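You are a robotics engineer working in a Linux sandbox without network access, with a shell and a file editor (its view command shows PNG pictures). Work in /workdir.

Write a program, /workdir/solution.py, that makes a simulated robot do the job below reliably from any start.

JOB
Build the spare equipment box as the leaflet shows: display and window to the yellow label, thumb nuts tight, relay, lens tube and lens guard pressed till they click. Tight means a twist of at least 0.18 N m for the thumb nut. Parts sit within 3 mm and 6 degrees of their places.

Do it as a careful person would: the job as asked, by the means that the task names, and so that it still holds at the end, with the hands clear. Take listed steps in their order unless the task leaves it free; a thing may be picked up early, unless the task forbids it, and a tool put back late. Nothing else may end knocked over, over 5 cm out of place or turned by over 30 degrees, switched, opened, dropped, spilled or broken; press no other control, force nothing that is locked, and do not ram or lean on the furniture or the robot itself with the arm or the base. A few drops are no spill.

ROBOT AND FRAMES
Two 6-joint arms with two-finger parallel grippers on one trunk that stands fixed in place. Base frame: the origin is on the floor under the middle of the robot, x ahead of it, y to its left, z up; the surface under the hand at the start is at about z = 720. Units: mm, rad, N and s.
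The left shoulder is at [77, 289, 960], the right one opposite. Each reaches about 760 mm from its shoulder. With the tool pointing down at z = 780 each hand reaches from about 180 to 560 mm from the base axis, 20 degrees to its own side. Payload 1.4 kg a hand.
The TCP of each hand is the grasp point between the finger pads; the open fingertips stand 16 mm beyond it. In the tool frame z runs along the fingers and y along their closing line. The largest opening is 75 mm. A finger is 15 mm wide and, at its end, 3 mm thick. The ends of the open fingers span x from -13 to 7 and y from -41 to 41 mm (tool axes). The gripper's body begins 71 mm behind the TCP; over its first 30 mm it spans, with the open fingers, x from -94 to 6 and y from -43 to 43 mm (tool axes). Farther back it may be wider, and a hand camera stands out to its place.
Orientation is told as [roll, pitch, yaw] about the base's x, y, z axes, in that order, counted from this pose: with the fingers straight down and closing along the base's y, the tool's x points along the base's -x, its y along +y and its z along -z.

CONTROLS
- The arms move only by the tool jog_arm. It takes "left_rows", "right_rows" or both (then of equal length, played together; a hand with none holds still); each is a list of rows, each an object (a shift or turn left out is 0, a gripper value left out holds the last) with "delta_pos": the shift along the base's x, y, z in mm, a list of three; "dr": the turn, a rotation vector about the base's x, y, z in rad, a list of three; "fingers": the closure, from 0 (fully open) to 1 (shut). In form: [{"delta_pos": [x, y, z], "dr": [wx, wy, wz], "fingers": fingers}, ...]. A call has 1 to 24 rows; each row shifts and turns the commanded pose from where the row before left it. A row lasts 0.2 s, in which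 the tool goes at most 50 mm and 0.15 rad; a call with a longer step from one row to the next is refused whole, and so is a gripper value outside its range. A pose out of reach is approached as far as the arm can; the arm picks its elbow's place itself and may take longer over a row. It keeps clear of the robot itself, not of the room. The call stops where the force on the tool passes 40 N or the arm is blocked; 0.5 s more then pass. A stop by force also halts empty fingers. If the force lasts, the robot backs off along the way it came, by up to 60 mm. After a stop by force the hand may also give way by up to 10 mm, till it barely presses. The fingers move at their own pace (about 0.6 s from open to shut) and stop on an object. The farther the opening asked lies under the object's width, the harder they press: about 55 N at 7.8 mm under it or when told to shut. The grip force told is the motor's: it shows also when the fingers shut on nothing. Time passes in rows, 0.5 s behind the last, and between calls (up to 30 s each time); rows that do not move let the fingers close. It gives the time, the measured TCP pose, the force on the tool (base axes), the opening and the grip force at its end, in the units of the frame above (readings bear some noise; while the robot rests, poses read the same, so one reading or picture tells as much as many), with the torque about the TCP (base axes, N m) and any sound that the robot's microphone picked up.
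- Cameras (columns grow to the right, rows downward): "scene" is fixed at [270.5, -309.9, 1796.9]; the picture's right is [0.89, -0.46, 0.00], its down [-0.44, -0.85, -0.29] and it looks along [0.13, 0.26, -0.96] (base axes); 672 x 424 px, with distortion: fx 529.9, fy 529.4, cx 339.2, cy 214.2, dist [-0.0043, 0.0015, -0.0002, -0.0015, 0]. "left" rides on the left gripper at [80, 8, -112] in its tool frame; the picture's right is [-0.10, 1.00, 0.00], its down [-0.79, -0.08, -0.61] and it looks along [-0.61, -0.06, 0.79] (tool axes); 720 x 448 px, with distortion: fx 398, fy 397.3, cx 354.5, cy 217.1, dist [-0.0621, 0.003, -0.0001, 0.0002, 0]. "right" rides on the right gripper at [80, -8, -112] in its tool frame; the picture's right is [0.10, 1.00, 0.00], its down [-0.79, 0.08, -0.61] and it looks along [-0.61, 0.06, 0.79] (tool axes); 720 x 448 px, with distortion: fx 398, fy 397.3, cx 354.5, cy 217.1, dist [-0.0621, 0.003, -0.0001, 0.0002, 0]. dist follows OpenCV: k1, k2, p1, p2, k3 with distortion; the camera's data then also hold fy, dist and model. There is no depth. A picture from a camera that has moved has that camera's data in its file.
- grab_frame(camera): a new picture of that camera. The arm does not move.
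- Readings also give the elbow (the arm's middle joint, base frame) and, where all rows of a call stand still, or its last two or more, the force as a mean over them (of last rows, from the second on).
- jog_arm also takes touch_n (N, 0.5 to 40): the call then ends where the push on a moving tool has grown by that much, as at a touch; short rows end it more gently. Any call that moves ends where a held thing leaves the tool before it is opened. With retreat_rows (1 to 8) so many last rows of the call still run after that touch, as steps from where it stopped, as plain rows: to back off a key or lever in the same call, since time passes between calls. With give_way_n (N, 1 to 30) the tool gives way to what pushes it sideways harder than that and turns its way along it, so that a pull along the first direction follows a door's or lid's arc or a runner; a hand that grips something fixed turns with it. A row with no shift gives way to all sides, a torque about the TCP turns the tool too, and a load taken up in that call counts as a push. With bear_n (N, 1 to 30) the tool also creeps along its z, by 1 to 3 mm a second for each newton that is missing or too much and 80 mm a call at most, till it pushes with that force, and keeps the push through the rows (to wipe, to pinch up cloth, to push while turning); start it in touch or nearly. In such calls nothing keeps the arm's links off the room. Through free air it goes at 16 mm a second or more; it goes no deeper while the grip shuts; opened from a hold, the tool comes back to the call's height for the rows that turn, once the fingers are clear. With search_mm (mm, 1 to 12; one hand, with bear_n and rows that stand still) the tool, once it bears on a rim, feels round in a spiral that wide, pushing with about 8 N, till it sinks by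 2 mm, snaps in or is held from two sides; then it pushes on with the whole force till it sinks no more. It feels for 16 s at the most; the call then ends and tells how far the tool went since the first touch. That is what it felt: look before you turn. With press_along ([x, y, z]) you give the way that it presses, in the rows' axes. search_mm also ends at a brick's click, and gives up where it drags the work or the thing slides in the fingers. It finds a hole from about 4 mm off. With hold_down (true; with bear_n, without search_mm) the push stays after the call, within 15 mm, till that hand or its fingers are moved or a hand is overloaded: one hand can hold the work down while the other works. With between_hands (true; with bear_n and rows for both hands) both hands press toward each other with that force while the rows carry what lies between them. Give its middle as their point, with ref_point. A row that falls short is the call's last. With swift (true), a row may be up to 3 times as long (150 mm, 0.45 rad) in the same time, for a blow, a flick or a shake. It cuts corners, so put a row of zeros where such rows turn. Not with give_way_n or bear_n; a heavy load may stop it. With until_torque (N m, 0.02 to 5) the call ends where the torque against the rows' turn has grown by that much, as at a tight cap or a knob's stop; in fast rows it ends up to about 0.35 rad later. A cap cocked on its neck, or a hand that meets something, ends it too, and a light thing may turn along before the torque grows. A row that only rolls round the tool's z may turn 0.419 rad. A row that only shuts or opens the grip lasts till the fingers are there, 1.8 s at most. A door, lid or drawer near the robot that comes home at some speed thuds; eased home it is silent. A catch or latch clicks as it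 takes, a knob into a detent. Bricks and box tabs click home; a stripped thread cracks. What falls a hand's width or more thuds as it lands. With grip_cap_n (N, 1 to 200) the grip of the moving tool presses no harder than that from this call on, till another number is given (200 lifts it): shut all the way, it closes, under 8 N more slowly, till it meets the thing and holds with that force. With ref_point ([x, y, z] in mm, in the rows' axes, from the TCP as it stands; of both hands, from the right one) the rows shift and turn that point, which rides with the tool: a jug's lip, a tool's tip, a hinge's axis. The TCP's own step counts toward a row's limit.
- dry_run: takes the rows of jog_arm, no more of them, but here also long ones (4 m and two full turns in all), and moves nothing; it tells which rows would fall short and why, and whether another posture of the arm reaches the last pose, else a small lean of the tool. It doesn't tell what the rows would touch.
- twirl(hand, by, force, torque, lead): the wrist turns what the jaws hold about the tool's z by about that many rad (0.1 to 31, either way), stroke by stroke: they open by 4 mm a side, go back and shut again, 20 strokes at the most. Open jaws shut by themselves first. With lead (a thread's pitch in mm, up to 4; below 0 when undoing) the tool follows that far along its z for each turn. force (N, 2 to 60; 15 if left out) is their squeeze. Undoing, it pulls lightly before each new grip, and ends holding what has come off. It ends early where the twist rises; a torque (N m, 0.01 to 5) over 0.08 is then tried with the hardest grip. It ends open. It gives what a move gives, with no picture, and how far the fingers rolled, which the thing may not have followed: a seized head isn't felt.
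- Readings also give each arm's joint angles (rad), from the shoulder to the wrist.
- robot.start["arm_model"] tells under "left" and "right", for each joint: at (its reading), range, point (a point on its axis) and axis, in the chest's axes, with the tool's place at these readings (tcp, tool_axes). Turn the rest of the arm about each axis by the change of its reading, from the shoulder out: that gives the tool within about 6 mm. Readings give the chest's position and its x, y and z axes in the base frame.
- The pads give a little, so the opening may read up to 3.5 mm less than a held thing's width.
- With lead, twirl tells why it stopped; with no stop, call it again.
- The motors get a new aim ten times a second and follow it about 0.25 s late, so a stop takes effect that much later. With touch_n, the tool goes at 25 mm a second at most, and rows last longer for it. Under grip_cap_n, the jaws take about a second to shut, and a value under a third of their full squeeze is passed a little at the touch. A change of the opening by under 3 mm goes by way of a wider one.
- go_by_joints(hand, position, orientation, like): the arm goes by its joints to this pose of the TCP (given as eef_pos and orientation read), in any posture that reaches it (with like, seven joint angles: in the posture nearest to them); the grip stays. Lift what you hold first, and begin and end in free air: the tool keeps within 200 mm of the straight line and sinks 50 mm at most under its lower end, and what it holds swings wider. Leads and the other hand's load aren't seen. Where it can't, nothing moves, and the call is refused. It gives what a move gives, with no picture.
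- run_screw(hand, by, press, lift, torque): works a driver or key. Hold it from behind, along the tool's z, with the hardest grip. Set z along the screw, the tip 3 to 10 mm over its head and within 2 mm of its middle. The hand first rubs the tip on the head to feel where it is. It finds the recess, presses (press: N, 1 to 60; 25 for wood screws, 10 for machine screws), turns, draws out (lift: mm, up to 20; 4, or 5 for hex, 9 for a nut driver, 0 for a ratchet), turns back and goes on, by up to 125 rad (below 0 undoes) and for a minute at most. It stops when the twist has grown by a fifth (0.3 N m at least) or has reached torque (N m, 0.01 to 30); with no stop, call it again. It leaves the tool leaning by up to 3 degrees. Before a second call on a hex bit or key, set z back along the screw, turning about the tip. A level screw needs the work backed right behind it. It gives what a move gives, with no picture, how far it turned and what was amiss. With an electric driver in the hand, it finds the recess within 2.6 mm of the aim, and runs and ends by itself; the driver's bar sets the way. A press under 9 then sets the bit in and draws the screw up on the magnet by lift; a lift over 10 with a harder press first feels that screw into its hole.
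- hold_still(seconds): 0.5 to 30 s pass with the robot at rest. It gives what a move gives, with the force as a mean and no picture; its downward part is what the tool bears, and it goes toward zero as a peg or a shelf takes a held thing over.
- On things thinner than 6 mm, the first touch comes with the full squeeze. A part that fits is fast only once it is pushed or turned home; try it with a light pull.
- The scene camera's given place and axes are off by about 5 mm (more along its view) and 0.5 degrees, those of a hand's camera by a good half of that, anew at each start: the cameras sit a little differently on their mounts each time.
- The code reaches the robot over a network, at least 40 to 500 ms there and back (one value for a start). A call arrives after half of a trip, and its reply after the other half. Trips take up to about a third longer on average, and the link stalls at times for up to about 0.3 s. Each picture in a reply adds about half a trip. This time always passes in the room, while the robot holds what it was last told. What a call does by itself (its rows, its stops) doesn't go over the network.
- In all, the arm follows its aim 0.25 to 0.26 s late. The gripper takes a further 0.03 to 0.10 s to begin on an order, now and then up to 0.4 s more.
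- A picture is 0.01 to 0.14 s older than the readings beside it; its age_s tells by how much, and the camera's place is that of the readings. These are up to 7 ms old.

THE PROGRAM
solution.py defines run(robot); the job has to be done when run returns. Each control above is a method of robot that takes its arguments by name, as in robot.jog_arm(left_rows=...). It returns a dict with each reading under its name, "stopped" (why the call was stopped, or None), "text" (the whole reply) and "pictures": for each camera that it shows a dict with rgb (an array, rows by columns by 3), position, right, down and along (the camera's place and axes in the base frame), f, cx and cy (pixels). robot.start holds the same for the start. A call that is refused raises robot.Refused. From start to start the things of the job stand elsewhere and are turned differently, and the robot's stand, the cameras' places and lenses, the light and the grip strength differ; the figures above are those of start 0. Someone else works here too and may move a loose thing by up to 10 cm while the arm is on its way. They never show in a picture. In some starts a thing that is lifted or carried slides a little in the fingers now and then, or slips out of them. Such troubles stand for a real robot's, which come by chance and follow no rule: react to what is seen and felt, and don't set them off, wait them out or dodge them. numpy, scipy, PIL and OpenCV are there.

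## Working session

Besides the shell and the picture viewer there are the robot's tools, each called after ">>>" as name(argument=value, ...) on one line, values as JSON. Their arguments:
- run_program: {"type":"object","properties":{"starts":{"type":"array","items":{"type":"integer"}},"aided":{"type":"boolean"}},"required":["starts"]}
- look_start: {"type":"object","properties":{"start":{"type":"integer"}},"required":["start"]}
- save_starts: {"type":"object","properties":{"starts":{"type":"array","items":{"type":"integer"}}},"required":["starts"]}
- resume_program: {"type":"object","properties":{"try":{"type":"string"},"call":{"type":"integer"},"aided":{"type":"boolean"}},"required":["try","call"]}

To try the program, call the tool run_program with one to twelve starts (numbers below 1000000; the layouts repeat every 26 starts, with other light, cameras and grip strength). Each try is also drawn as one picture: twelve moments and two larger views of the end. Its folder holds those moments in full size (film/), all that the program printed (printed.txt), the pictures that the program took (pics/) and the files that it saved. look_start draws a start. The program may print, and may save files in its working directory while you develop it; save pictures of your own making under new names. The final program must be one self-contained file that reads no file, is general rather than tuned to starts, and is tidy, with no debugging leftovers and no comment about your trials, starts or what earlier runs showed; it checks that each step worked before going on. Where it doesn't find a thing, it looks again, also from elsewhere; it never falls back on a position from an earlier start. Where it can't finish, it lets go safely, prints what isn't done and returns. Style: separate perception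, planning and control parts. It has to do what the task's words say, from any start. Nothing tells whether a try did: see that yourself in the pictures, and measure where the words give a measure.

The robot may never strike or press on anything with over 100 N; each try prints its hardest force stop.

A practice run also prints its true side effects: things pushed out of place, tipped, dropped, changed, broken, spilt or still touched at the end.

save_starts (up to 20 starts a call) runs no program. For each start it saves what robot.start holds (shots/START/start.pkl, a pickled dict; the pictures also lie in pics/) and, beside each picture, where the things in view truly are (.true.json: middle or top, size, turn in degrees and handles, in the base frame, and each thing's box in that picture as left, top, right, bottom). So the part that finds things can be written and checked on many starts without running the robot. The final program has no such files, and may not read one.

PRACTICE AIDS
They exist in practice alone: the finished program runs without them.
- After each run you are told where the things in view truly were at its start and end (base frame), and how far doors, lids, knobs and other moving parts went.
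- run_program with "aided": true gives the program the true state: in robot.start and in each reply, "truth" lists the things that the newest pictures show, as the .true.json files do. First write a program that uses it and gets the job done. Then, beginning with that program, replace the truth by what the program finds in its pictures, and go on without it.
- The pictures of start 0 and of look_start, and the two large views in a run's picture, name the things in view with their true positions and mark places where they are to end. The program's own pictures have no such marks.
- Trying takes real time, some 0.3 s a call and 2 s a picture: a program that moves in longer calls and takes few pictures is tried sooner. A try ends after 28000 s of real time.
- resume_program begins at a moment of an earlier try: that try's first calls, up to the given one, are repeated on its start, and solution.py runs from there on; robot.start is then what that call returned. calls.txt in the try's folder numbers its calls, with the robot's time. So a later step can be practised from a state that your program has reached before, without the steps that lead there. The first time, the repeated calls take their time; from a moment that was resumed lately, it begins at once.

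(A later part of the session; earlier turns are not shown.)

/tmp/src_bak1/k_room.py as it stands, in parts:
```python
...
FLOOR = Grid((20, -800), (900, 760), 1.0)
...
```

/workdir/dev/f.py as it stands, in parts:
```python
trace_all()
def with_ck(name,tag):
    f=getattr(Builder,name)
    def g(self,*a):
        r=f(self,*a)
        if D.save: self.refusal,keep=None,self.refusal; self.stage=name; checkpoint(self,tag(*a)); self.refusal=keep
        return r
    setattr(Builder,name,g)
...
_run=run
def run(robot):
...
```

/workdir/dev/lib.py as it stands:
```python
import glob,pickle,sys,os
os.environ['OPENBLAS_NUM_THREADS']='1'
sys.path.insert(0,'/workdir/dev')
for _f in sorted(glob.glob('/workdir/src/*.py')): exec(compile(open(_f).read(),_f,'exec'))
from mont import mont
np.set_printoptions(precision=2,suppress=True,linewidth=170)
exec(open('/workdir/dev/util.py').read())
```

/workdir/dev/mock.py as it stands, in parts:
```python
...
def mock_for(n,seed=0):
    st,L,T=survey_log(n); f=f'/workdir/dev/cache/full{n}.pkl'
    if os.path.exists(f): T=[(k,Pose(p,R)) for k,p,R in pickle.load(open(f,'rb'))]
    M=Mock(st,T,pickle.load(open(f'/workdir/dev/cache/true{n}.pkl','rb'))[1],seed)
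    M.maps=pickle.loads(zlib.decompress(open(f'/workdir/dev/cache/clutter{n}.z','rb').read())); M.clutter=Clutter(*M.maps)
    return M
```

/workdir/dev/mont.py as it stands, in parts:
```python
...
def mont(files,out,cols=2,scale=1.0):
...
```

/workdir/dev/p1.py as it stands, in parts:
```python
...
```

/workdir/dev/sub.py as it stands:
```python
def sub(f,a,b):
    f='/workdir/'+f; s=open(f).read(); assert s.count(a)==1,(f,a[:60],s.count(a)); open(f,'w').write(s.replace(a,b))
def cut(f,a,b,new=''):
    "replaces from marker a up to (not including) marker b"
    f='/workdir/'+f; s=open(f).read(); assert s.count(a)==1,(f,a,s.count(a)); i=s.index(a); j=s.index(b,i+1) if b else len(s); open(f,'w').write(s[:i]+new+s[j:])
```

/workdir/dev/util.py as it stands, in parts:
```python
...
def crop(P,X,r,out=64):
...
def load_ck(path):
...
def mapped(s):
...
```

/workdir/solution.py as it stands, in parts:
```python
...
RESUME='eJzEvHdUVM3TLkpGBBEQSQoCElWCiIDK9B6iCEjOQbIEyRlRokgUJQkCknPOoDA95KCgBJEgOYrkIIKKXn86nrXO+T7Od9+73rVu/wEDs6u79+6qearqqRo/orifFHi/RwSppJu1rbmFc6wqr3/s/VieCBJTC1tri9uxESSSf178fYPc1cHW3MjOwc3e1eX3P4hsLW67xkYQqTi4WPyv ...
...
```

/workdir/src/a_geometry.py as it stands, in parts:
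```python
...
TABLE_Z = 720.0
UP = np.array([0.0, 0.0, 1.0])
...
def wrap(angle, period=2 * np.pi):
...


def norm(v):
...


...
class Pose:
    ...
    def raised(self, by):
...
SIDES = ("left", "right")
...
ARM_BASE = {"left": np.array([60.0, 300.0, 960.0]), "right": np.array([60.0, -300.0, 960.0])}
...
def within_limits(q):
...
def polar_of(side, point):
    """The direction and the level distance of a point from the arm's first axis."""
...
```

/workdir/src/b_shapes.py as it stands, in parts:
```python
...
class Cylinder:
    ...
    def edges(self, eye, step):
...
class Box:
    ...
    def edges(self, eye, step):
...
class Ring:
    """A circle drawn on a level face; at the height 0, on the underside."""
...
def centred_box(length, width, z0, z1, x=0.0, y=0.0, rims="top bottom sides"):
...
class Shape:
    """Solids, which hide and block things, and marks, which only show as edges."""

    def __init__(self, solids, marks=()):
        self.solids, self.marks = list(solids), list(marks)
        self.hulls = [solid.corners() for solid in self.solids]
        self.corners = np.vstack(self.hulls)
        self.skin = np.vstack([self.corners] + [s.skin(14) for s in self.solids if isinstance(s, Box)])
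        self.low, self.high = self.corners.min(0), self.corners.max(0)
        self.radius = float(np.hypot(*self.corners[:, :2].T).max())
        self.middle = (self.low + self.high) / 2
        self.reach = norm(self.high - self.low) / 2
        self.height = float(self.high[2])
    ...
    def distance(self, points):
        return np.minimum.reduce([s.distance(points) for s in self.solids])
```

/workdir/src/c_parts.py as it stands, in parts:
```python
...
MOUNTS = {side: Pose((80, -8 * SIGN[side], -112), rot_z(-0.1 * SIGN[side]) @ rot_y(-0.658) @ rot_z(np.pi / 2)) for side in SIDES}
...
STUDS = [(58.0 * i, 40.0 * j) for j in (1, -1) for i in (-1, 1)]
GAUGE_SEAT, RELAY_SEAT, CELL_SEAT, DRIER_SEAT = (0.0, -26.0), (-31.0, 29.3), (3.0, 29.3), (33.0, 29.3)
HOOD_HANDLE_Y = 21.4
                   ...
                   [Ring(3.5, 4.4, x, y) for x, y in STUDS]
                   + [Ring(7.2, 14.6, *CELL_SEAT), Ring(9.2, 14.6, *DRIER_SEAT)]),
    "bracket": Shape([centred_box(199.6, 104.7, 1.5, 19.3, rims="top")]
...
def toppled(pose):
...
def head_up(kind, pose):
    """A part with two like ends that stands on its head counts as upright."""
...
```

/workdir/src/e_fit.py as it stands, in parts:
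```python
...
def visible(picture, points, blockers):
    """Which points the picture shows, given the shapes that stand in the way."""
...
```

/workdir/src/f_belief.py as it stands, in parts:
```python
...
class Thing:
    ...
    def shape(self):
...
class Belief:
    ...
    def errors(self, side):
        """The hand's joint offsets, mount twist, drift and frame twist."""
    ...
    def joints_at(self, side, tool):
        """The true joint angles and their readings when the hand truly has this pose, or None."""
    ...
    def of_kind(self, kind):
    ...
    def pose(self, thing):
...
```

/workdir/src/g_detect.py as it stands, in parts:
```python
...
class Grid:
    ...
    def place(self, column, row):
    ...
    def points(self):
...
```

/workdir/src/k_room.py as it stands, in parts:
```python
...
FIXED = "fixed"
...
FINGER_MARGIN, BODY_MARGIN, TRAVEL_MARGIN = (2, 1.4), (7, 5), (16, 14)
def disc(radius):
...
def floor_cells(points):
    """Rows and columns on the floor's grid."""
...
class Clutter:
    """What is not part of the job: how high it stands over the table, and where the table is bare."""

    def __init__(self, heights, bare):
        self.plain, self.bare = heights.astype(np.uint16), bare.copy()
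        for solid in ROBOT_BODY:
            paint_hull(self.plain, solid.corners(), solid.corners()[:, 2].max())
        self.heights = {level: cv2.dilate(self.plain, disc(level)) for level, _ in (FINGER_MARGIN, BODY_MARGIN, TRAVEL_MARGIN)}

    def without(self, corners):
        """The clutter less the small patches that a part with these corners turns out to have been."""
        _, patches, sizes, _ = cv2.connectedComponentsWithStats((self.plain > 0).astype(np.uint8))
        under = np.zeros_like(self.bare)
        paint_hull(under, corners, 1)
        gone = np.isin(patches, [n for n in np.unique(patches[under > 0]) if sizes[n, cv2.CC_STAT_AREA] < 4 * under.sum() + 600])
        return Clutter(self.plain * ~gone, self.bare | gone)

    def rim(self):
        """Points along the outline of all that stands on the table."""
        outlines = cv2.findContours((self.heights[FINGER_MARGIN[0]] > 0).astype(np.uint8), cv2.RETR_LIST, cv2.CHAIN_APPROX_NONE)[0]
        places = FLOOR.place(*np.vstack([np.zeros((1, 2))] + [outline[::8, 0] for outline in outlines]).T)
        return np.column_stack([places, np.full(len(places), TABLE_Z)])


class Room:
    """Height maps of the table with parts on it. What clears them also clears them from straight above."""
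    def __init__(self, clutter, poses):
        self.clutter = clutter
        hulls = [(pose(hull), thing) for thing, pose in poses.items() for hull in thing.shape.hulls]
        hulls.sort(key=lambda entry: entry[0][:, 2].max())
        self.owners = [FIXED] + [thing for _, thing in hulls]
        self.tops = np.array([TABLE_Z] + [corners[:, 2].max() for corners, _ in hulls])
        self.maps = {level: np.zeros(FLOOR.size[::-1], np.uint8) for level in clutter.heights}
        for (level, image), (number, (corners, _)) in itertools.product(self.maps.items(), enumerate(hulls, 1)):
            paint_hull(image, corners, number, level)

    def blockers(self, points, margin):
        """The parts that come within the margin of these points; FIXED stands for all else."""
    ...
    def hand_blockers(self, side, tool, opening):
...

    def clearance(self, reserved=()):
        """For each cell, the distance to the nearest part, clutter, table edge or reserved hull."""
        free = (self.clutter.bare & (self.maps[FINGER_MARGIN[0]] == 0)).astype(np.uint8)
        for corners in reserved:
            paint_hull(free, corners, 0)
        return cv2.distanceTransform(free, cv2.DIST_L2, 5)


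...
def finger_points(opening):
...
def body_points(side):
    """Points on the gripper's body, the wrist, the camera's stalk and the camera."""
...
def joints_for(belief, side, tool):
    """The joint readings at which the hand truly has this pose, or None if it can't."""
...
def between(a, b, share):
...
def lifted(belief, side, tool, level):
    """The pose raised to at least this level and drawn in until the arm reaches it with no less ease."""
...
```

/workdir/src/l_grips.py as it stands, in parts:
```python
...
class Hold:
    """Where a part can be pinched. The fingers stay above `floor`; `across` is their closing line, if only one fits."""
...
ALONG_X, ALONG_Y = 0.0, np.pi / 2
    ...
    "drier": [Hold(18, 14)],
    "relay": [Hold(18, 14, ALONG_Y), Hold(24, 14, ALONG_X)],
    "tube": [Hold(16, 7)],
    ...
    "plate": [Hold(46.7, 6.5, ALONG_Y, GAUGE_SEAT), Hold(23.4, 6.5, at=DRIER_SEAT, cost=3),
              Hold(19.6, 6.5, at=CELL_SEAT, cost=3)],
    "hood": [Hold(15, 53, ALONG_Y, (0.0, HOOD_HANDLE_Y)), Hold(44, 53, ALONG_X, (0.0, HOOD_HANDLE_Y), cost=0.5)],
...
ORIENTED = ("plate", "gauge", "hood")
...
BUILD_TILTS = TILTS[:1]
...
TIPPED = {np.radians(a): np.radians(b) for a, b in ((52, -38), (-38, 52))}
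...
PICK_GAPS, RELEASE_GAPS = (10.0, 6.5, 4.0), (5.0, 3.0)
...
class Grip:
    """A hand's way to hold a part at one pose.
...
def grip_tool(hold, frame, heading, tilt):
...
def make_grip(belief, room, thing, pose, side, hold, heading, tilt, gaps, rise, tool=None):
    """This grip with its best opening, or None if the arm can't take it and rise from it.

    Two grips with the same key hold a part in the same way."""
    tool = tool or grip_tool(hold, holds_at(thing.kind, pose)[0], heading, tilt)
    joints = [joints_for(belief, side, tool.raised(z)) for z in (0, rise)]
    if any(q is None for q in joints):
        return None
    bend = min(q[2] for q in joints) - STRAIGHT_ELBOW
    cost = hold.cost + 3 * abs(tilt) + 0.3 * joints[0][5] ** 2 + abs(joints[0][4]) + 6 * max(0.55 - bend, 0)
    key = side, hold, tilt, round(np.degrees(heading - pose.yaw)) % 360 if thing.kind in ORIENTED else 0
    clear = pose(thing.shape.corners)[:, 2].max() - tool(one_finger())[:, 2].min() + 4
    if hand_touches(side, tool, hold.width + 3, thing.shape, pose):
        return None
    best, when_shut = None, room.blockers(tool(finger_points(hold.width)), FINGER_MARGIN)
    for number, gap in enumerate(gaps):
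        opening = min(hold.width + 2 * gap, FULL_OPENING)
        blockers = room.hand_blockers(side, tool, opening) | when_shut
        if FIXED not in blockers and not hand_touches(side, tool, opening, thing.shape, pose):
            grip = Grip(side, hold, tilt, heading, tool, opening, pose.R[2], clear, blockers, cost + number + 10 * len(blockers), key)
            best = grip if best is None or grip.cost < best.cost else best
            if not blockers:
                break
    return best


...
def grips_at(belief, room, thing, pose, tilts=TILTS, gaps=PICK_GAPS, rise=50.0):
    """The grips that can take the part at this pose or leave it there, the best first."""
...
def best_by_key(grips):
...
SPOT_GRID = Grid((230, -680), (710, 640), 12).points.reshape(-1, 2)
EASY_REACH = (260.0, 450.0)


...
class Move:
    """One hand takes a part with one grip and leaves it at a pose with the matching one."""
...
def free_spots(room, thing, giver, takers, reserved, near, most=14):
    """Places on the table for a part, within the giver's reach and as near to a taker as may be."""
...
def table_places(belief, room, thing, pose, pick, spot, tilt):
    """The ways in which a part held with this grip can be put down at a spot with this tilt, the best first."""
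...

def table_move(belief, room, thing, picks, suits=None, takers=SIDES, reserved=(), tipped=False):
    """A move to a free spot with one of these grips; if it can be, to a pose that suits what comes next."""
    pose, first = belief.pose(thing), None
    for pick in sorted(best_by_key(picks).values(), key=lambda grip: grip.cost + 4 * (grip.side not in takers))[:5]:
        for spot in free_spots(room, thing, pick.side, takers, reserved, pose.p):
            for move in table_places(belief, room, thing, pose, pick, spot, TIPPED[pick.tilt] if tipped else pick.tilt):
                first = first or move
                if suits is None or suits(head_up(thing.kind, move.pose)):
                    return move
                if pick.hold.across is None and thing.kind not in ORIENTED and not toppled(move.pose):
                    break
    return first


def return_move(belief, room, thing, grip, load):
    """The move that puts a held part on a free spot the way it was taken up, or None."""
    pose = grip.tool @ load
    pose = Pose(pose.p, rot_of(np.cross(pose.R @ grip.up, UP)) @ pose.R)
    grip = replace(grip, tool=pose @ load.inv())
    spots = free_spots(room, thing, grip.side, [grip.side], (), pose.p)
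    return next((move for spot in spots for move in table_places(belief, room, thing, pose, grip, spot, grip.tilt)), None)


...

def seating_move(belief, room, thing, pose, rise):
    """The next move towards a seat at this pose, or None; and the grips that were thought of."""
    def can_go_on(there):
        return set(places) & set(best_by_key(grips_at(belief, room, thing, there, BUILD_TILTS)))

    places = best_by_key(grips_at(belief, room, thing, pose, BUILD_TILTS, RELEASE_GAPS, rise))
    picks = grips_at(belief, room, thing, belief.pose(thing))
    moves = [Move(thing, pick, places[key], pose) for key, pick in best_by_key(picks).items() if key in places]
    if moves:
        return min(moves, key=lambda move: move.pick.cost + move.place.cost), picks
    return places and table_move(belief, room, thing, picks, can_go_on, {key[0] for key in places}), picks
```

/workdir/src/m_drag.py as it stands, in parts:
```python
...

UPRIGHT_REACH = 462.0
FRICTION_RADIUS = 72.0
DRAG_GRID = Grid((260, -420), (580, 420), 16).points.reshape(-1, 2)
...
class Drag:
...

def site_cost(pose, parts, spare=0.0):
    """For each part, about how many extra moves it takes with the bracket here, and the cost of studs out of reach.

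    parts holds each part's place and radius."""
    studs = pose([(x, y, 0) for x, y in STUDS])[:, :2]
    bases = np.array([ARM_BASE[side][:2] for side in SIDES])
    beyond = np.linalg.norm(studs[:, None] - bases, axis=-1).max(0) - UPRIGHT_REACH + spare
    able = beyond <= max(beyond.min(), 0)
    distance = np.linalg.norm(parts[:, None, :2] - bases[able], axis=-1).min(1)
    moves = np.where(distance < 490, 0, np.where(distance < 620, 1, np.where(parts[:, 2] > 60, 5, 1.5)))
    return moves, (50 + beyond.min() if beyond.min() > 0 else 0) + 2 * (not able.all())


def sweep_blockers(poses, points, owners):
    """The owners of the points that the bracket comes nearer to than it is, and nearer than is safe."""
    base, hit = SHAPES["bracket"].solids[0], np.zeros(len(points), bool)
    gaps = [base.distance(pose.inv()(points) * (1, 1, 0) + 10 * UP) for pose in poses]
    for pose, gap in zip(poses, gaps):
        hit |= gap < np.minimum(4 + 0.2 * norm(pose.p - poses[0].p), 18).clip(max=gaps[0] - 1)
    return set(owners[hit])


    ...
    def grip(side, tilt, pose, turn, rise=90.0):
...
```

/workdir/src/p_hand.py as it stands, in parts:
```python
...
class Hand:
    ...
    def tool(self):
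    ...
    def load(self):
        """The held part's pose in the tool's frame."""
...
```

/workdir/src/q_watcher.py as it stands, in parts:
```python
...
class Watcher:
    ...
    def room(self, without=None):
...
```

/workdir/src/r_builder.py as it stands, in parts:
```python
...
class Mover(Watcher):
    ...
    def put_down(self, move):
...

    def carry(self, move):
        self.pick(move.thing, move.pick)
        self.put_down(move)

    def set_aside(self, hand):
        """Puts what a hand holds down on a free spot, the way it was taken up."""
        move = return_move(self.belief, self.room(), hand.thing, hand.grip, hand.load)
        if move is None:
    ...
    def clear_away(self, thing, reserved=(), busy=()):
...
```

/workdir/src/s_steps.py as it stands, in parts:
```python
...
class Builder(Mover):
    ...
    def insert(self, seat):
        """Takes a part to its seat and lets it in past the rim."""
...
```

```bash
cd /workdir; cat > /tmp/t.py <<'EOF'
exec(open('/workdir/dev/lib.py').read())
ims=[]
for s,X in ((27,(532,273.7)),(45,(587,195))):
    B,Ps,T=mapped(s); X=np.array([*X,728.])
    Q=sorted([P for P in Ps if visible(P,X[None],())[0]],key=lambda P:norm(P.pose.p-X))[:4]
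    ims+=[cv2.convertScaleAbs(crop(P,X,70,400),alpha=1.3) for P in Q]
mont(ims,'/tmp/a.png',4)
EOF
python /tmp/t.py
```

```text
(no output)
```

View /tmp/a.png

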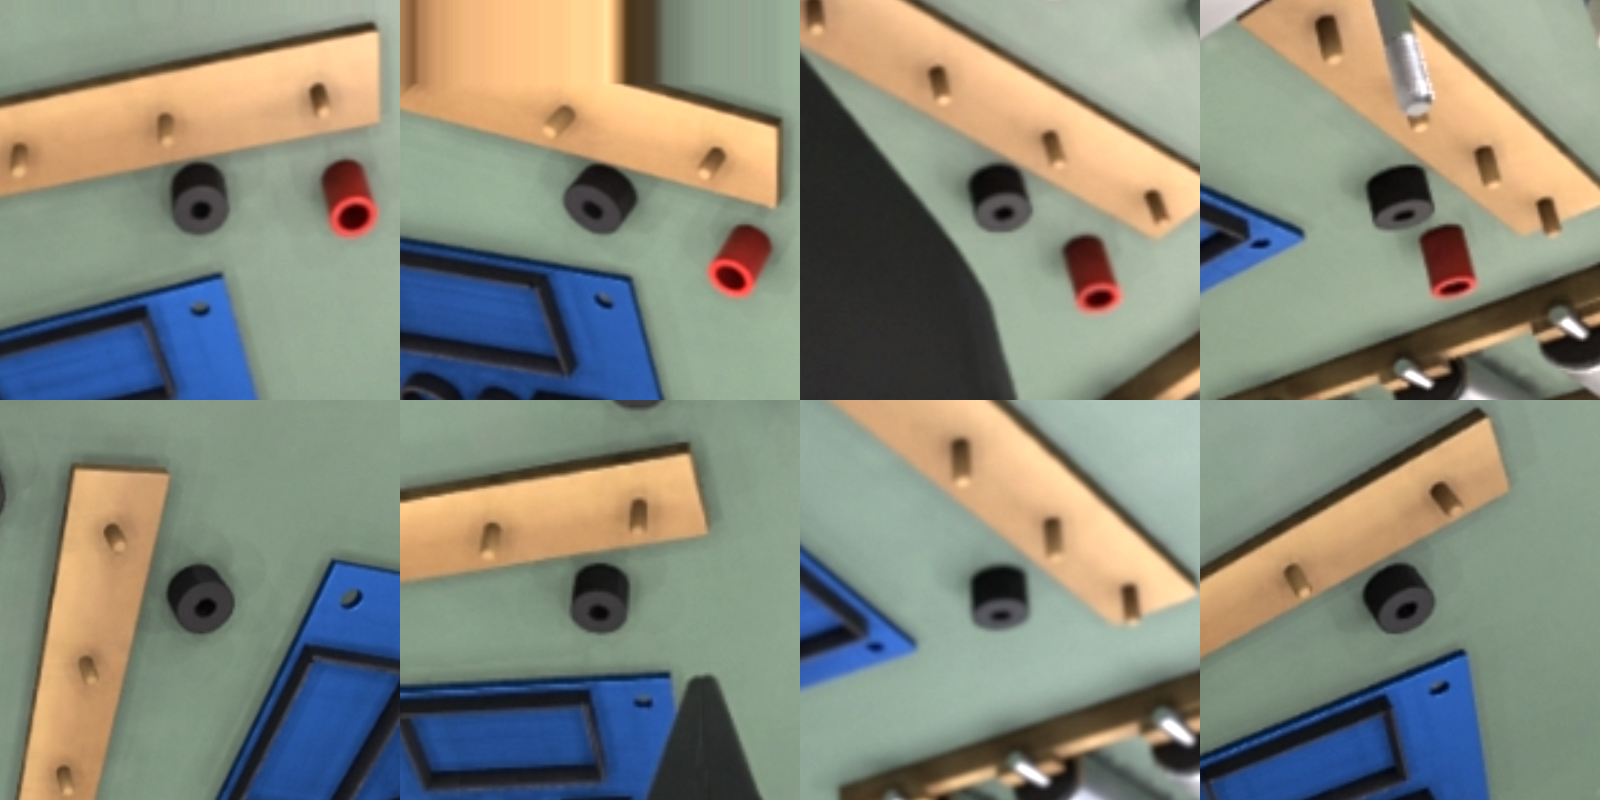

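```bash
cd /workdir; cat > /tmp/ed.py <<'EOF'
import sys; sys.path.insert(0,'/workdir/dev')
from sub import *
sub('src/k_room.py','''    """What is not part of the job: how high it stands over the table, and where the table is bare."""
''','''    """What is not part of the job: how high it stands over the table, and where the table is bare.

    The rim of low clutter is mostly its blind side, so the fingers may go there if they have to."""
''')
sub('src/k_room.py','''        self.heights = {level: cv2.dilate(self.plain, disc(level)) for level, _ in (FINGER_MARGIN, BODY_MARGIN, TRAVEL_MARGIN)}
''','''        self.heights = {level: cv2.dilate(self.plain, disc(level)) for level, _ in (FINGER_MARGIN, BODY_MARGIN, TRAVEL_MARGIN)}
        self.with_rim = self.heights[FINGER_MARGIN[0]]
        self.heights[FINGER_MARGIN[0]] = np.where(self.with_rim > 50, self.with_rim, cv2.erode(self.plain, disc(7)))

    def grazed(self, points):
        """How many points lie in the clutter, its rim included."""
        return int((points[:, 2] - FINGER_MARGIN[1] < TABLE_Z + self.with_rim[floor_cells(points)]).sum())
''')
sub('src/k_room.py',"cv2.findContours((self.heights[FINGER_MARGIN[0]] > 0)","cv2.findContours((self.with_rim > 0)")
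sub('src/l_grips.py',"            grip = Grip(side, hold, tilt, heading, tool, opening, pose.R[2], clear, blockers, cost + number + 10 * len(blockers), key)\n            best = grip if best is None or grip.cost < best.cost else best\n            if not blockers:",
"            hindrance = 10 * len(blockers) + np.sqrt(room.clutter.grazed(tool(finger_points(opening))))\n            grip = Grip(side, hold, tilt, heading, tool, opening, pose.R[2], clear, blockers, cost + number + hindrance, key)\n            best = grip if best is None or grip.cost < best.cost else best\n            if not hindrance:")
sub('src/l_grips.py','''    "relay": [Hold(18, 14, ALONG_Y), Hold(24, 14, ALONG_X)],''','''    "relay": [Hold(18, 14, ALONG_Y), Hold(24, 14, ALONG_X, (0.0, -3.5)), Hold(24, 14, ALONG_X, (0.0, 3.5))],''')
sub('src/l_grips.py','''              Hold(19.6, 6.5, at=CELL_SEAT, cost=3)],''','''              Hold(19.6, 6.5, at=CELL_SEAT, cost=3), Hold(3.5, 6.5, ALONG_X, (-36.8, -26.0), 5), Hold(3.5, 6.5, ALONG_X, (36.8, -26.0), 5)],''')
sub('src/b_shapes.py','''    """Solids, which hide and block things, and marks, which only show as edges."""

    def __init__(self, solids, marks=()):
        self.solids, self.marks = list(solids), list(marks)''','''    """Solids, which hide and block things; marks, which only show as edges; hollows, which let the fingers in."""

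    def __init__(self, solids, marks=(), hollows=()):
        self.solids, self.marks, self.hollows = list(solids), list(marks), list(hollows)''')
sub('src/b_shapes.py',"        return np.minimum.reduce([s.distance(points) for s in self.solids])","        nearest = np.minimum.reduce([solid.distance(points) for solid in self.solids])\n        return np.maximum.reduce([nearest] + [-hollow.distance(points) for hollow in self.hollows])")
sub('src/c_parts.py',"                   + [Ring(7.2, 14.6, *CELL_SEAT), Ring(9.2, 14.6, *DRIER_SEAT)]),","                   + [Ring(7.2, 14.6, *CELL_SEAT), Ring(9.2, 14.6, *DRIER_SEAT)],\n                   [centred_box(70.4, 40, 4.4, 30, *GAUGE_SEAT)]),")
cut('src/m_drag.py','def site_cost(','def sweep_blockers','''def site_cost(pose, parts, spare=0.0):
    """For each part, about how many extra moves it takes with the bracket here, and the cost of seats out of reach.

    parts holds each part's place and radius. The studs leave the fingers only two headings at the relay's seat."""
    studs = pose([(x, y, 0) for x, y in STUDS])[:, :2]
    bases = np.array([ARM_BASE[side][:2] for side in SIDES])
    beyond = np.linalg.norm(studs[:, None] - bases, axis=-1).max(0) - UPRIGHT_REACH + spare
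    able = beyond <= max(beyond.min(), 0)
    distance = np.linalg.norm(parts[:, None, :2] - bases[able], axis=-1).min(1)
    moves = np.where(distance < 490, 0, np.where(distance < 620, 1, np.where(parts[:, 2] > 60, 5, 1.5)))
    roll = min(abs(wrap(pose.yaw + heading - polar_of(side, pose((*RELAY_SEAT, 0)))[0]))
               for side in itertools.compress(SIDES, able) for heading in (0, -np.pi / 2))
    short = max(beyond.min(), NEAREST_STUD + spare - studs[:, 0].min(), 50 * (roll - 1.7) + spare)
    return moves, (50 + short if short > 0 else 0) + 2 * (not able.all())


''')
sub('src/m_drag.py',"UPRIGHT_REACH = 462.0\n","UPRIGHT_REACH, NEAREST_STUD = 462.0, 230.0\n")
sub('dev/mock.py',"M.clutter=Clutter(*M.maps)","X=FLOOR.points; g=(X[...,0]<410)|((X[...,0]<495)&(X[...,1]<370)); M.maps[1][g&(M.maps[0]>0)]=1; M.maps[0][g]=0; M.maps[0][(X[...,0]<520)&(X[...,1]<520)&(M.maps[0]>70)]=70; M.clutter=Clutter(*M.maps)")
EOF
python /tmp/ed.py; cat > dev/mm.sh <<'EOF'
#!/bin/bash
# mm.sh exp opts -- starts : two mock processes
exp=$1; shift; opts=(); while [ "$1" != "--" ]; do opts+=("$1"); shift; done; shift
cd /workdir; printf '%s\n' "$@" | xargs -P2 -I{} python dev/m.py $exp "${opts[@]}" {} 2>&1 | cut -c1-330
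EOF
chmod +x dev/mm.sh; timeout 575 dev/mm.sh dev/f.py -b -1 -- 27 29 30 31 33 34 35 39 40 45
```

```text
(no output)
```

```bash
cd /workdir; ps aux | grep "m.py" | head; for n in 27 29 30 31 33 34 35 39 40 45; do ls -la --time-style=full-iso /tmp/mock/$n/log.txt | cut -c24-60; tail -1 /tmp/mock/$n/log.txt | cut -c1-150; done; free -m
```

```text
agent     7232  0.0  0.0   4320  2596 ?        S    22:42   0:00 grep m.py
t 86990 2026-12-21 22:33:33.410995685
[651 1520s] park right
t 89974 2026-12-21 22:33:32.574995656
[675 1539s]    ~ jog_a r 2 [-7.6 -3.   0.4]  at [214.0, -501.8, 982.4] F [0, 0, 0] M [0, 0, 0] op 36.0  
t 85643 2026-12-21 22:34:52.574998413
[636 1436s]    ~ jog_a r 18 [-177.4 -317.8  121.5]  at [219.7, -495.2, 981.7] F [0, 0, 0] M [0, 0, 0] op 36.0  
t 86949 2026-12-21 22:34:52.118998397
[644 1437s]    ~ jog_a r 14 [-199.  -210.3  121.1]  at [210.9, -506.4, 982.7] F [0, 0, 0] M [0, 0, 0] op 36.0  
t 88927 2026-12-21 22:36:20.359001438
[666 1528s]    ~ jog_a r 20 [-208.8 -349.6  108.9]  at [208.6, -500.6, 983.4] F [0, 0, 0] M [0, 0, 0.3449579114731849] op 35.0  
t 89873 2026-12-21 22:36:21.071001463
[673 1514s] park right
t 39927 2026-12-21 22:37:04.751002968
[279 535s]    ~ jog_a r 20 [-131.4 -347.    99.5]  at [214.4, -505.2, 982.3] F [0, 0, 0] M [0, 0, 0] op 24.000000000000004  
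t 20185 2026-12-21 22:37:10.035003150
[149 308s]      ~ jog_a l 3 [ 0.  -0.  23.5]  at [372.8, 535.6, 771.0] F [0, 0, 0] M [0, 0, 0] op 33.4  
t 93726 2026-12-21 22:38:44.179006395
[703 1635s]    ~ jog_a r 1 [-0.  0.  0.]  at [216.7, -499.4, 981.3] F [0, 0, 0] M [0, 0, 0] op 36.0  
t 89099 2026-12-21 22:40:41.115010425
[662 1482s]    ~ jog_a r 22 [-192.3 -400.4  119. ]  at [214.5, -502.6, 982.6] F [0, 0, 0] M [0, 0, 0] op 36.0  
               total        used        free      shared  buff/cache   available
Mem:            3987         348        3497          13         365        3638
Swap:              0           0           0
```

```bash
cd /workdir; sed -i 's/| cut -c1-330/| stdbuf -oL cut -c1-330/' dev/mm.sh; grep -v "~" /tmp/mock/35/log.txt | tail -12 | cut -c1-200; echo; grep -v "~" /tmp/mock/39/log.txt | tail -12 | cut -c1-250; python dev/p1.py 35; grep -c EVENT /tmp/mock/{27,29,30,31,33,34,40,45}/log.txt
```

```text
[265 506s]  pick sleeve#11 G(right w14 t0 h52 o34 c0.0 at[339.  52. 758.] )
[265 506s]   park left
[270 513s]  park left
[271 517s]  enter right Seat(sleeve (-58.0, -40.0, 39.5))
[273 522s]   sink right Seat(sleeve (-58.0, -40.0, 39.5))
[275 526s]    -> True
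[275 526s]  push_home right Seat(sleeve (-58.0, -40.0, 39.5))
[278 531s] fit Seat(sleeve (58.0, -40.0, 39.5))
[278 531s]  bring Seat(sleeve (58.0, -40.0, 39.5))
[278 531s]   TROUBLE the sleeve is out of reach
[278 531s] park left
[278 531s] park right

[123 251s]   park left
[128 259s]  park left
[129 263s]  enter right Seat(damper (58.0, -40.0, 20.0))
[131 269s]   sink right Seat(damper (58.0, -40.0, 20.0))
[133 273s]    -> True
[133 273s]  push_home right Seat(damper (58.0, -40.0, 20.0))
[136 278s] fit Seat(plate (0.0, 0.0, 35.0))
[136 278s]  bring Seat(plate (0.0, 0.0, 35.0))
[136 278s]   pick plate#5 G(left w23.4 t35 h-45 o43 c5.4 at[654. 146. 744.] )
[136 278s]    park right
[143 294s]   put_down M(plate#5 G(left w23.4 t35 h-45 o43 c5.4 at[654. 146. 744.] ) -> P([350. 556. 720.] y-85) h-34)
[143 294s]    park right
35 Seat(sleeve (58.0, -40.0, 39.5)) P([ 444.6 -226.9  759.5] y-33) [array([ -0.9, 652.3]), array([  0.2, 391.5])]
   sleeve#14 P([788.5 159.8 720. ] y-0) [array([ -0.2, 741.9]), array([  0.6, 861.5])]
     places 30 G(right w14 t0 h11 o24 c0.0 at[ 445. -227.  798.] ) G(right w14 t0 h26 o24 c0.0 at[ 445. -227.  798.] ) G(right w14 t0 h-4 o24 c0.0 at[ 445. -227.  798.] ) G(right w14 t0 h41 o24 c0.1 at[ 445. -227.  798.] )
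     picks 0
/tmp/mock/27/log.txt:0
/tmp/mock/29/log.txt:0
/tmp/mock/30/log.txt:0
/tmp/mock/31/log.txt:0
/tmp/mock/33/log.txt:0
/tmp/mock/34/log.txt:0
/tmp/mock/40/log.txt:0
/tmp/mock/45/log.txt:1
```

```bash
cd /workdir; cat > /tmp/t.py <<'EOF'
exec(open('/workdir/dev/lib.py').read()); RESUME=None
exec(open('/workdir/dev/harness.py').read())
W=load_ck('/tmp/mock/35/end.z'); B=W.belief; t=[t for t in B.of_kind('sleeve') if t.where=='table'][0]; room=W.room(t); pose=B.pose(t); print(np.degrees(B.errors('left')[0]),B.errors('left')[3])
for floor in (22,31,35):
  for tilt in (50,53,56,60,64,68):
    h=Hold(14,floor); T=grip_tool(h,pose,polar_of('left',pose.p)[0],np.radians(tilt)); 
    q=[B.joints_at('left',T.raised(z)) for z in (0,50)]
    print(floor,tilt,[None if x is None else (np.degrees(x[0][1:4]).round(),within_limits(x[0]),within_limits(x[1])) for x in q],'low',(T(body_points('left'))[:,2].min()-720).round(1),room.hand_blockers('left',T,34),'camdist',T(MOUNTS['left'].p).round())
# all far parts
for s in range(26,52):
    T=pickle.load(open(f'dev/cache/full{s}.pkl','rb'))
    far=[(k,int(min(polar_of(d,p)[1] for d in SIDES))) for k,p,R in T]
    print(s,[f for f in far if f[1]>655],end='; ')
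EOF
python /tmp/t.py
```

```text
[-0.1 -0.3  0.  -3.3 -0.3 -1.8] [-14.5   1.1   0.7   0.    0.   -0. ]
22 50 [None, None] low 37.6 set() camdist [649. 195. 768.]
22 53 [None, None] low 29.8 set() camdist [648. 195. 761.]
22 56 [None, None] low 21.0 set() camdist [648. 195. 753.]
22 60 [None, None] low 9.4 set() camdist [648. 195. 743.]
22 64 [None, None] low -2.2 {'fixed'} camdist [649. 195. 732.]
22 68 [None, None] low -13.6 {'fixed'} camdist [651. 194. 722.]
31 50 [None, None] low 46.6 set() camdist [649. 195. 777.]
31 53 [None, None] low 38.8 set() camdist [648. 195. 770.]
31 56 [None, None] low 30.0 set() camdist [648. 195. 762.]
31 60 [None, None] low 18.4 set() camdist [648. 195. 752.]
31 64 [None, None] low 6.8 set() camdist [649. 195. 741.]
31 68 [None, None] low -4.6 {'fixed'} camdist [651. 194. 731.]
35 50 [None, None] low 50.6 set() camdist [649. 195. 781.]
35 53 [None, None] low 42.8 set() camdist [648. 195. 774.]
35 56 [None, None] low 34.0 set() camdist [648. 195. 766.]
35 60 [None, None] low 22.4 set() camdist [648. 195. 756.]
35 64 [None, None] low 10.8 set() camdist [649. 195. 745.]
35 68 [None, None] low -0.6 {'fixed'} camdist [651. 194. 735.]
26 [('damper', 666)]; 27 [('sleeve', 677)]; 28 []; 29 [('tube', 702)]; 30 [('sleeve', 658)]; 31 []; 32 []; 33 [('plate', 664), ('drier', 685), ('hood', 677), ('guard', 704)]; 34 [('tube', 658)]; 35 [('plate', 658), ('cell', 674), ('sleeve', 741)]; 36 [('nut', 664)]; 37 [('sleeve', 668)]; 38 []; 39 [('gauge', 701), ('sleeve', 707), ('sleeve', 707)]; 40 []; 41 [('damper', 662), ('hood', 692)]; 42 []; 43 []; 44 [('drier', 697), ('tube', 663)]; 45 [('damper', 688), ('relay', 705)]; 46 []; 47 []; 48 []; 49 []; 50 [('nut', 664)]; 51 [('drier', 707), ('tube', 663), ('sleeve', 690)]; 
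```

```bash
cd /workdir; cat > /tmp/ed.py <<'EOF'
import sys; sys.path.insert(0,'/workdir/dev')
from sub import *
cut('src/m_drag.py','    studs = pose([(x, y, 0) for x, y in STUDS])[:, :2]\n    bases','def sweep_blockers','''    points = pose([(x, y, 0) for x, y in [*STUDS, GAUGE_SEAT, (0, HOOD_HANDLE_Y), RELAY_SEAT]])[:, :2]
    bases = np.array([ARM_BASE[side][:2] for side in SIDES])
    beyond = np.linalg.norm(points[:, None] - bases, axis=-1) - UPRIGHT_REACH + spare
    able = beyond[4:].max(0) <= max(beyond[4:].max(0).min(), 0)
    distance = np.linalg.norm(parts[:, None, :2] - bases[able], axis=-1).min(1)
    moves = np.where(distance < 490, 0, np.where(distance < 620, 1, np.where(parts[:, 2] > 60, 5, 1.5)))
    roll = min(abs(wrap(pose.yaw + heading - polar_of(side, points[-1])[0]))
               for side in itertools.compress(SIDES, able) for heading in (0, -np.pi / 2))
    short = max(beyond.min(1).max(), NEAREST_STUD + spare - points[:, 0].min(), 50 * (roll - 1.7) + spare)
    return moves, (50 + short if short > 0 else 0) + 2 * (not able.all())


''')
sub('src/k_room.py','''        self.clutter = clutter
''','''        self.clutter, self.poses = clutter, poses
''')
sub('src/k_room.py','''    def clearance(self''','''    def tidied(self):
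        """The room without the small loose parts."""
        return Room(self.clutter, {thing: pose for thing, pose in self.poses.items() if thing.where == "built" or thing.shape.radius > 60})

    def clearance(self''')
cut('src/l_grips.py','def table_move(','def return_move','''def table_move(belief, room, thing, picks, suits=None, takers=SIDES, reserved=(), tipped=False):
    """A move with one of these grips to a free spot, and to a pose that suits what comes next; or None."""
    pose = belief.pose(thing)
    for pick in sorted(best_by_key(picks).values(), key=lambda grip: grip.cost + 4 * (grip.side not in takers))[:5]:
        for spot in free_spots(room, thing, pick.side, takers, reserved, pose.p):
            for move in table_places(belief, room, thing, pose, pick, spot, TIPPED[pick.tilt] if tipped else pick.tilt):
                if suits is None or suits(head_up(thing.kind, move.pose)):
                    return move
                if pick.hold.across is None and thing.kind not in ORIENTED and not toppled(move.pose):
                    break
    return None


def in_the_way(room, move):
    """The parts that keep a part from being put down as planned."""
    floor = move.pose(move.thing.shape.skin) * (1, 1, 0) + (TABLE_Z + 6) * UP
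    return (room.blockers(floor, BODY_MARGIN) | room.hand_blockers(move.place.side, move.place.tool, move.place.opening)) - {FIXED}


''')
cut('src/l_grips.py','def seating_move(',None,'''def seating_move(belief, room, thing, pose, rise):
    """The next move towards a seat at this pose, or None; and the grips that were thought of.

    If there is no other way, small parts may have to be cleared from the spot where the move ends."""
    def staging(among):
        def can_go_on(there):
            return (min(polar_of(side, there.p)[1] for side in takers) < UPRIGHT_REACH + 60
                    and set(places) & set(best_by_key(grips_at(belief, among, thing, there, BUILD_TILTS))))

        return table_move(belief, among, thing, picks, can_go_on, takers)

    places = best_by_key(grips_at(belief, room, thing, pose, BUILD_TILTS, RELEASE_GAPS, rise))
    picks, takers = grips_at(belief, room, thing, belief.pose(thing)), {key[0] for key in places}
    moves = [Move(thing, pick, places[key], pose) for key, pick in best_by_key(picks).items() if key in places]
    if moves:
        return min(moves, key=lambda move: move.pick.cost + move.place.cost), picks
    return places and (staging(room) or staging(room.tidied())), picks


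''')
sub('src/m_drag.py',"UPRIGHT_REACH, NEAREST_STUD = 462.0, 230.0\n","NEAREST_STUD = 230.0\n")
sub('src/l_grips.py',"EASY_REACH = (260.0, 450.0)\n","EASY_REACH, UPRIGHT_REACH = (260.0, 450.0), 462.0\n")
sub('src/r_builder.py','''    def carry(self, move):
        self.pick(move.thing, move.pick)
        self.put_down(move)
''','''    def carry(self, move):
        """Takes a part to another spot on the table; or, if parts are in the way there, one of those."""
        for other in in_the_way(self.room(move.thing), move):
            return self.clear_away(other, [move.pose(move.thing.shape.corners * 1.3)], [move.thing])
        self.pick(move.thing, move.pick)
        self.put_down(move)
''')
EOF
python /tmp/ed.py; nohup dev/mm.sh dev/f.py -b -1 -- 39 45 $(seq 26 38) 40 41 42 43 44 $(seq 46 51) > /tmp/o1 2>&1 &
sleep 420; cat /tmp/o1
```

```text
39 built 20 t 1536 cpu 87 [(364, 'HIT right bracket')]  calls 673 pics 293 cpu 88 troubles []
45 built 20 t 1523 cpu 94 []  calls 661 pics 283 cpu 95 troubles []
26 built 4 t 269 cpu 24 [] Stopped: there is no clear way for the arm.  calls 130 pics 74 cpu 25 troubles ['129:there is no clear way for the arm', '130:there is no clear way for the arm']
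27 built 20 t 1487 cpu 87 [(1000, 'out of reach')]  calls 637 pics 269 cpu 87 troubles []
28 built 20 t 1462 cpu 80 []  calls 620 pics 259 cpu 80 troubles []
29 built 20 t 1521 cpu 81 []  calls 664 pics 287 cpu 82 troubles []
30 built 20 t 1512 cpu 93 []  calls 660 pics 283 cpu 94 troubles []
31 built 20 t 1525 cpu 94 []  calls 676 pics 293 cpu 95 troubles []
32 built 20 t 1520 cpu 91 []  calls 652 pics 275 cpu 92 troubles []
```

```bash
cd /workdir; grep -B14 -A3 EVENT /tmp/mock/39/log.txt | cut -c1-190; echo; tail -14 /tmp/mock/26/log.txt | cut -c1-200; echo; grep -B8 -A3 EVENT /tmp/mock/27/log.txt | cut -c1-190
```

```text
[171 342s]     ~ jog_a r 3 [  0.3   0.3 -29.7]  at [419.3, -342.0, 770.9] F [0, 0, 0] M [0, 0, 0] op 44.0  
[172 344s]     ~ jog_a r 2 [ -0.3  -0.2 -20.2]  at [418.9, -342.2, 750.7] F [0, 0, 0] M [0, 0, 0] op 44.0  
[173 345s]     ~ jog_a r 2 [0. 0. 0.]  at [418.9, -342.2, 750.7] F [0, 0, 0] M [0, 0, 0] op 22.7  
[174 346s]     ~ jog_a r 2 [ 0.1  0.1 19.9]  at [419.3, -342.1, 770.4] F [0, 0, 0] M [0, 0, 0] op 22.7  
[174 346s]  park left
[175 351s]    ~ jog_a r 24 [-14.7 202.6 111.3]  at [404.7, -139.7, 882.2] F [0, 0, 0] M [0, 0, 0] op 22.7  
[176 355s]    ~ jog_a r 14 [-45.1  98.1 -59.6]  at [359.4, -41.8, 822.2] F [0, 0, 0] M [0, 0, 0] op 22.7  
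[176 355s]  enter right Seat(relay (-31.0, 29.3, 4.4))
[177 357s]     ~ jog_a r 9 [ -0.1   0.4 -18.9]  at [358.9, -40.5, 803.4] F [0, 0, 0] M [0, 0, 0] op 22.7  
[178 360s]     ~ jog_a r 12 [  0.2  -0.4 -11. ]  at [359.1, -41.5, 794.3] F [0, 0, 0] M [0, 0, 0] op 22.7  
[178 360s]   sink right Seat(relay (-31.0, 29.3, 4.4))
[179 362s]      ~ jog_a r 3 [-0.1  0.1 -5. ]  at [359.8, -40.9, 794.4] F [0, 0, 0] M [0, 0, 0] op 22.7  
[179 362s]    -> True
[179 362s]  push_home right Seat(relay (-31.0, 29.3, 4.4))
[179 362s]   EVENT HIT right bracket
[180 364s]     ~ jog_a r 10 [0. 0. 0.] {'bear_n': np.int64(22)} at [359.8, -40.9, 791.5] F [0, 0, 0] M [0, 0, 0] op 22.7  heard: snap
[181 365s]     ~ jog_a r 2 [0. 0. 0.]  at [359.8, -40.9, 791.5] F [0, 0, 0] M [0, 0, 0] op 34.0  
[182 367s]    ~ jog_a r 3 [ 0.3 -0.3 30. ]  at [360.0, -41.2, 821.5] F [0, 0, 0] M [0, 0, 0] op 34.0  

[129 268s]    TROUBLE there is no clear way for the arm
[130 269s]   ~ jog_a l 2 [ 0.1  0.1 22.5]  at [679.2, 147.7, 788.7] F [0, 0, 0] M [0, 0, 0] op 22.099999999999998  
[130 269s] set_aside left
[130 269s]  put_down M(plate#5 G(left w23.4 t46 h-43 o43 c5.8 at[677. 155. 743.] ) -> P([302. 412. 720.] y-15) h25)
[130 269s]   park right
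[130 269s]   TROUBLE there is no clear way for the arm
[130 269s] set_aside left
[130 269s]  put_down M(plate#5 G(left w23.4 t46 h-43 o43 c5.8 at[677. 155. 743.] ) -> P([302. 412. 720.] y-15) h25)
[130 269s]   park right
[130 269s]   TROUBLE there is no clear way for the arm
[130 269s] set_aside left
[130 269s]  put_down M(plate#5 G(left w23.4 t46 h-43 o43 c5.8 at[677. 155. 743.] ) -> P([302. 412. 720.] y-15) h25)
[130 269s]   park right
[130 269s]   TROUBLE there is no clear way for the arm

[432 992s]      ~ jog_a r 3 [-0.1 -0.1 -0. ]  at [411.6, 14.8, 833.7] F [0, 0, 0] M [0, 0, 0.24557598721665086] op 23.7  
[433 993s]      ~ jog_a r 3 [-0.1 -0.1 -0.1]  at [411.5, 14.7, 833.6] F [0, 0, 0] M [0, 0, 0.2965755912059459] op 23.7  
[434 995s]      ~ jog_a r 3 [-0.1 -0.1 -0.1]  at [411.4, 14.6, 833.5] F [0, 0, 0] M [0, 0, 0.3475754695254429] op 23.7  
[435 996s]      ~ jog_a r 3 [-0.1 -0.1 -0.1]  at [411.3, 14.4, 833.5] F [0, 0, 0] M [0, 0, 0.3985756838031863] op 23.7  
[436 997s]      ~ jog_a r 3 [-0.1 -0.1 -0.1]  at [411.2, 14.3, 833.4] F [0, 0, 0] M [0, 0, 0.44957556100318663] op 23.7  
[437 998s]      ~ jog_a r 1 [0.2 0.2 0.1]  at [411.4, 14.6, 833.5] F [0, 0, 0] M [0, 0, 0.34757557583648496] op 23.7  
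[437 998s]    -> True
[438 999s]     ~ jog_a r 2 [0. 0. 0.]  at [411.4, 14.6, 833.5] F [0, 0, 0] M [0, 0, 0.34757557583648496] op 35.0  
[438 999s]  EVENT out of reach
[439 1000s]    ~ jog_a r 7 [ 0.3 -0.1 23.4]  at [411.5, 14.1, 850.9] F [0, 0, 0] M [0, 0, 0.34757557583648496] op 35.0  out of reach
[439 1000s] fit Seat(nut (-58.0, -40.0, 88.5))
[439 1000s]  bring Seat(nut (-58.0, -40.0, 88.5))
```

```bash
cd /workdir; cat /tmp/o1 | tail -n +10; cat > /tmp/t.py <<'EOF'
exec(open('/workdir/dev/lib.py').read()); RESUME=None
exec(open('/workdir/dev/harness.py').read())
W=load_ck('/tmp/mock/26/end.z'); B=W.belief; h=W.hands['left']; room=W.room(); start=h.tool
load=h.load(h.thing.shape.skin); cloud=np.vstack([finger_points(22)[::3], body_points('left')[::2], load])
print(short(start),short(h.carried),np.degrees(h.joints))
for level in np.arange(780,1000,20):
    e=lifted(B,'left',start,level); 
    print(level,e and short(e),e and short(room.blockers(e(cloud),TRAVEL_MARGIN)),e and [short(room.blockers(between(start,e,s)(cloud),FINGER_MARGIN)) for s in (.25,.5,.75)], joints_for(B,'left',start.raised(level-start.p[2])))
EOF
python /tmp/t.py; grep "put_down\|pick " /tmp/mock/26/log.txt | tail -5 | cut -c1-200
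```

```text
33 built 19 t 1489 cpu 93 [] Stopped: the guard is out of reach.  calls 648 pics 273 cpu 93 troubles ['647:the guard is out of reach']
34 built 20 t 1491 cpu 92 []  calls 659 pics 287 cpu 93 troubles []
35 built 13 t 535 cpu 50 [] Stopped: the sleeve is out of reach.  calls 279 pics 181 cpu 50 troubles ['278:the sleeve is out of reach']
36 built 19 t 1476 cpu 82 [(1284, 'out of reach'), (1289, 'out of reach'), (1295, 'out of reach'), (1301, 'out of reach'), (1306, 'out of reach'), (1311, 'out of reach'), (1317, 'out of reach'), (1323, 'out of reach')] Stopped: the nut does not get tight.  calls 825 pics 263 cpu 82 troubles ['823:the nut does not get tight']
37 built 18 t 1346 cpu 76 [(381, 'HIT right bracket'), (1107, 'out of reach'), (1114, 'out of reach'), (1120, 'out of reach'), (1127, 'out of reach'), (1133, 'out of reach'), (1140, 'out of reach'), (1147, 'out of reach')] Stopped: the nut does not get tight.  calls 762 pics 256 cpu 77 troubles ['760:the nut does not get tight']
38 built 18 t 1206 cpu 64 [(803, 'out of reach'), (1015, 'out of reach'), (1020, 'out of reach'), (1025, 'out of reach'), (1031, 'out of reach'), (1037, 'out of reach'), (1042, 'out of reach'), (1048, 'out of reach')] Stopped: the nut does not get tight.  calls 712 pics 232 cpu 64 troubles ['710:the nut does not get tight']
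40 built 18 t 1209 cpu 72 [(1144, 'out of reach'), (1149, 'out of reach'), (1154, 'out of reach'), (1159, 'out of reach'), (1164, 'out of reach'), (1169, 'out of reach'), (1174, 'out of reach'), (1179, 'out of reach')] Stopped: the nut does not get tight.  calls 781 pics 268 cpu 72 troubles ['779:the nut does not get tight']
P([676.3 155.7 784.8] y-43) P([648.3 180.8 762.3] y-84) [-10.1  68.1  51.1  18.9  21.2  27. ]
780 P([676.3 155.7 784.8] y-43) [] ['[]', '[]', '[]'] [-0.2  1.2  0.9  0.3  0.4  0.5]
800 P([676.3 155.7 800. ] y-43) [] ['[]', '[]', '[]'] [-0.2  1.2  0.9  0.4  0.4  0.5]
820 P([676.3 155.7 820. ] y-43) [] ['[]', '[]', '[]'] [-0.2  1.1  0.8  0.4  0.4  0.5]
840 P([676.3 155.7 840. ] y-43) [] ['[]', '[]', '[]'] [-0.2  1.1  0.8  0.5  0.4  0.5]
860 P([676.3 155.7 860. ] y-43) [] ['[]', '[]', '[]'] [-0.2  1.1  0.7  0.6  0.4  0.5]
880 P([676.3 155.7 880. ] y-43) [] ['[]', '[]', '[]'] [-0.2  1.1  0.7  0.6  0.4  0.5]
900 P([666.5 158.  900. ] y-43) [] ['[]', '[]', '[]'] [-0.2  1.1  0.5  0.7  0.4  0.5]
920 P([666.5 158.  920. ] y-43) [] ['[]', '[]', '[]'] None
940 P([656.8 160.3 940. ] y-43) [] ['[]', '[]', '[]'] None
960 P([647.1 162.5 960. ] y-43) [] ['[]', '[]', '[]'] None
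980 P([637.3 164.8 980. ] y-43) [] ['[]', '[]', '[]'] None
[124 258s]   pick plate#5 G(left w23.4 t46 h-43 o43 c5.8 at[677. 155. 743.] )
[129 268s]   put_down M(plate#5 G(left w23.4 t46 h-43 o43 c5.8 at[677. 155. 743.] ) -> P([302. 412. 720.] y-15) h25)
[130 269s]  put_down M(plate#5 G(left w23.4 t46 h-43 o43 c5.8 at[677. 155. 743.] ) -> P([302. 412. 720.] y-15) h25)
[130 269s]  put_down M(plate#5 G(left w23.4 t46 h-43 o43 c5.8 at[677. 155. 743.] ) -> P([302. 412. 720.] y-15) h25)
[130 269s]  put_down M(plate#5 G(left w23.4 t46 h-43 o43 c5.8 at[677. 155. 743.] ) -> P([302. 412. 720.] y-15) h25)
```

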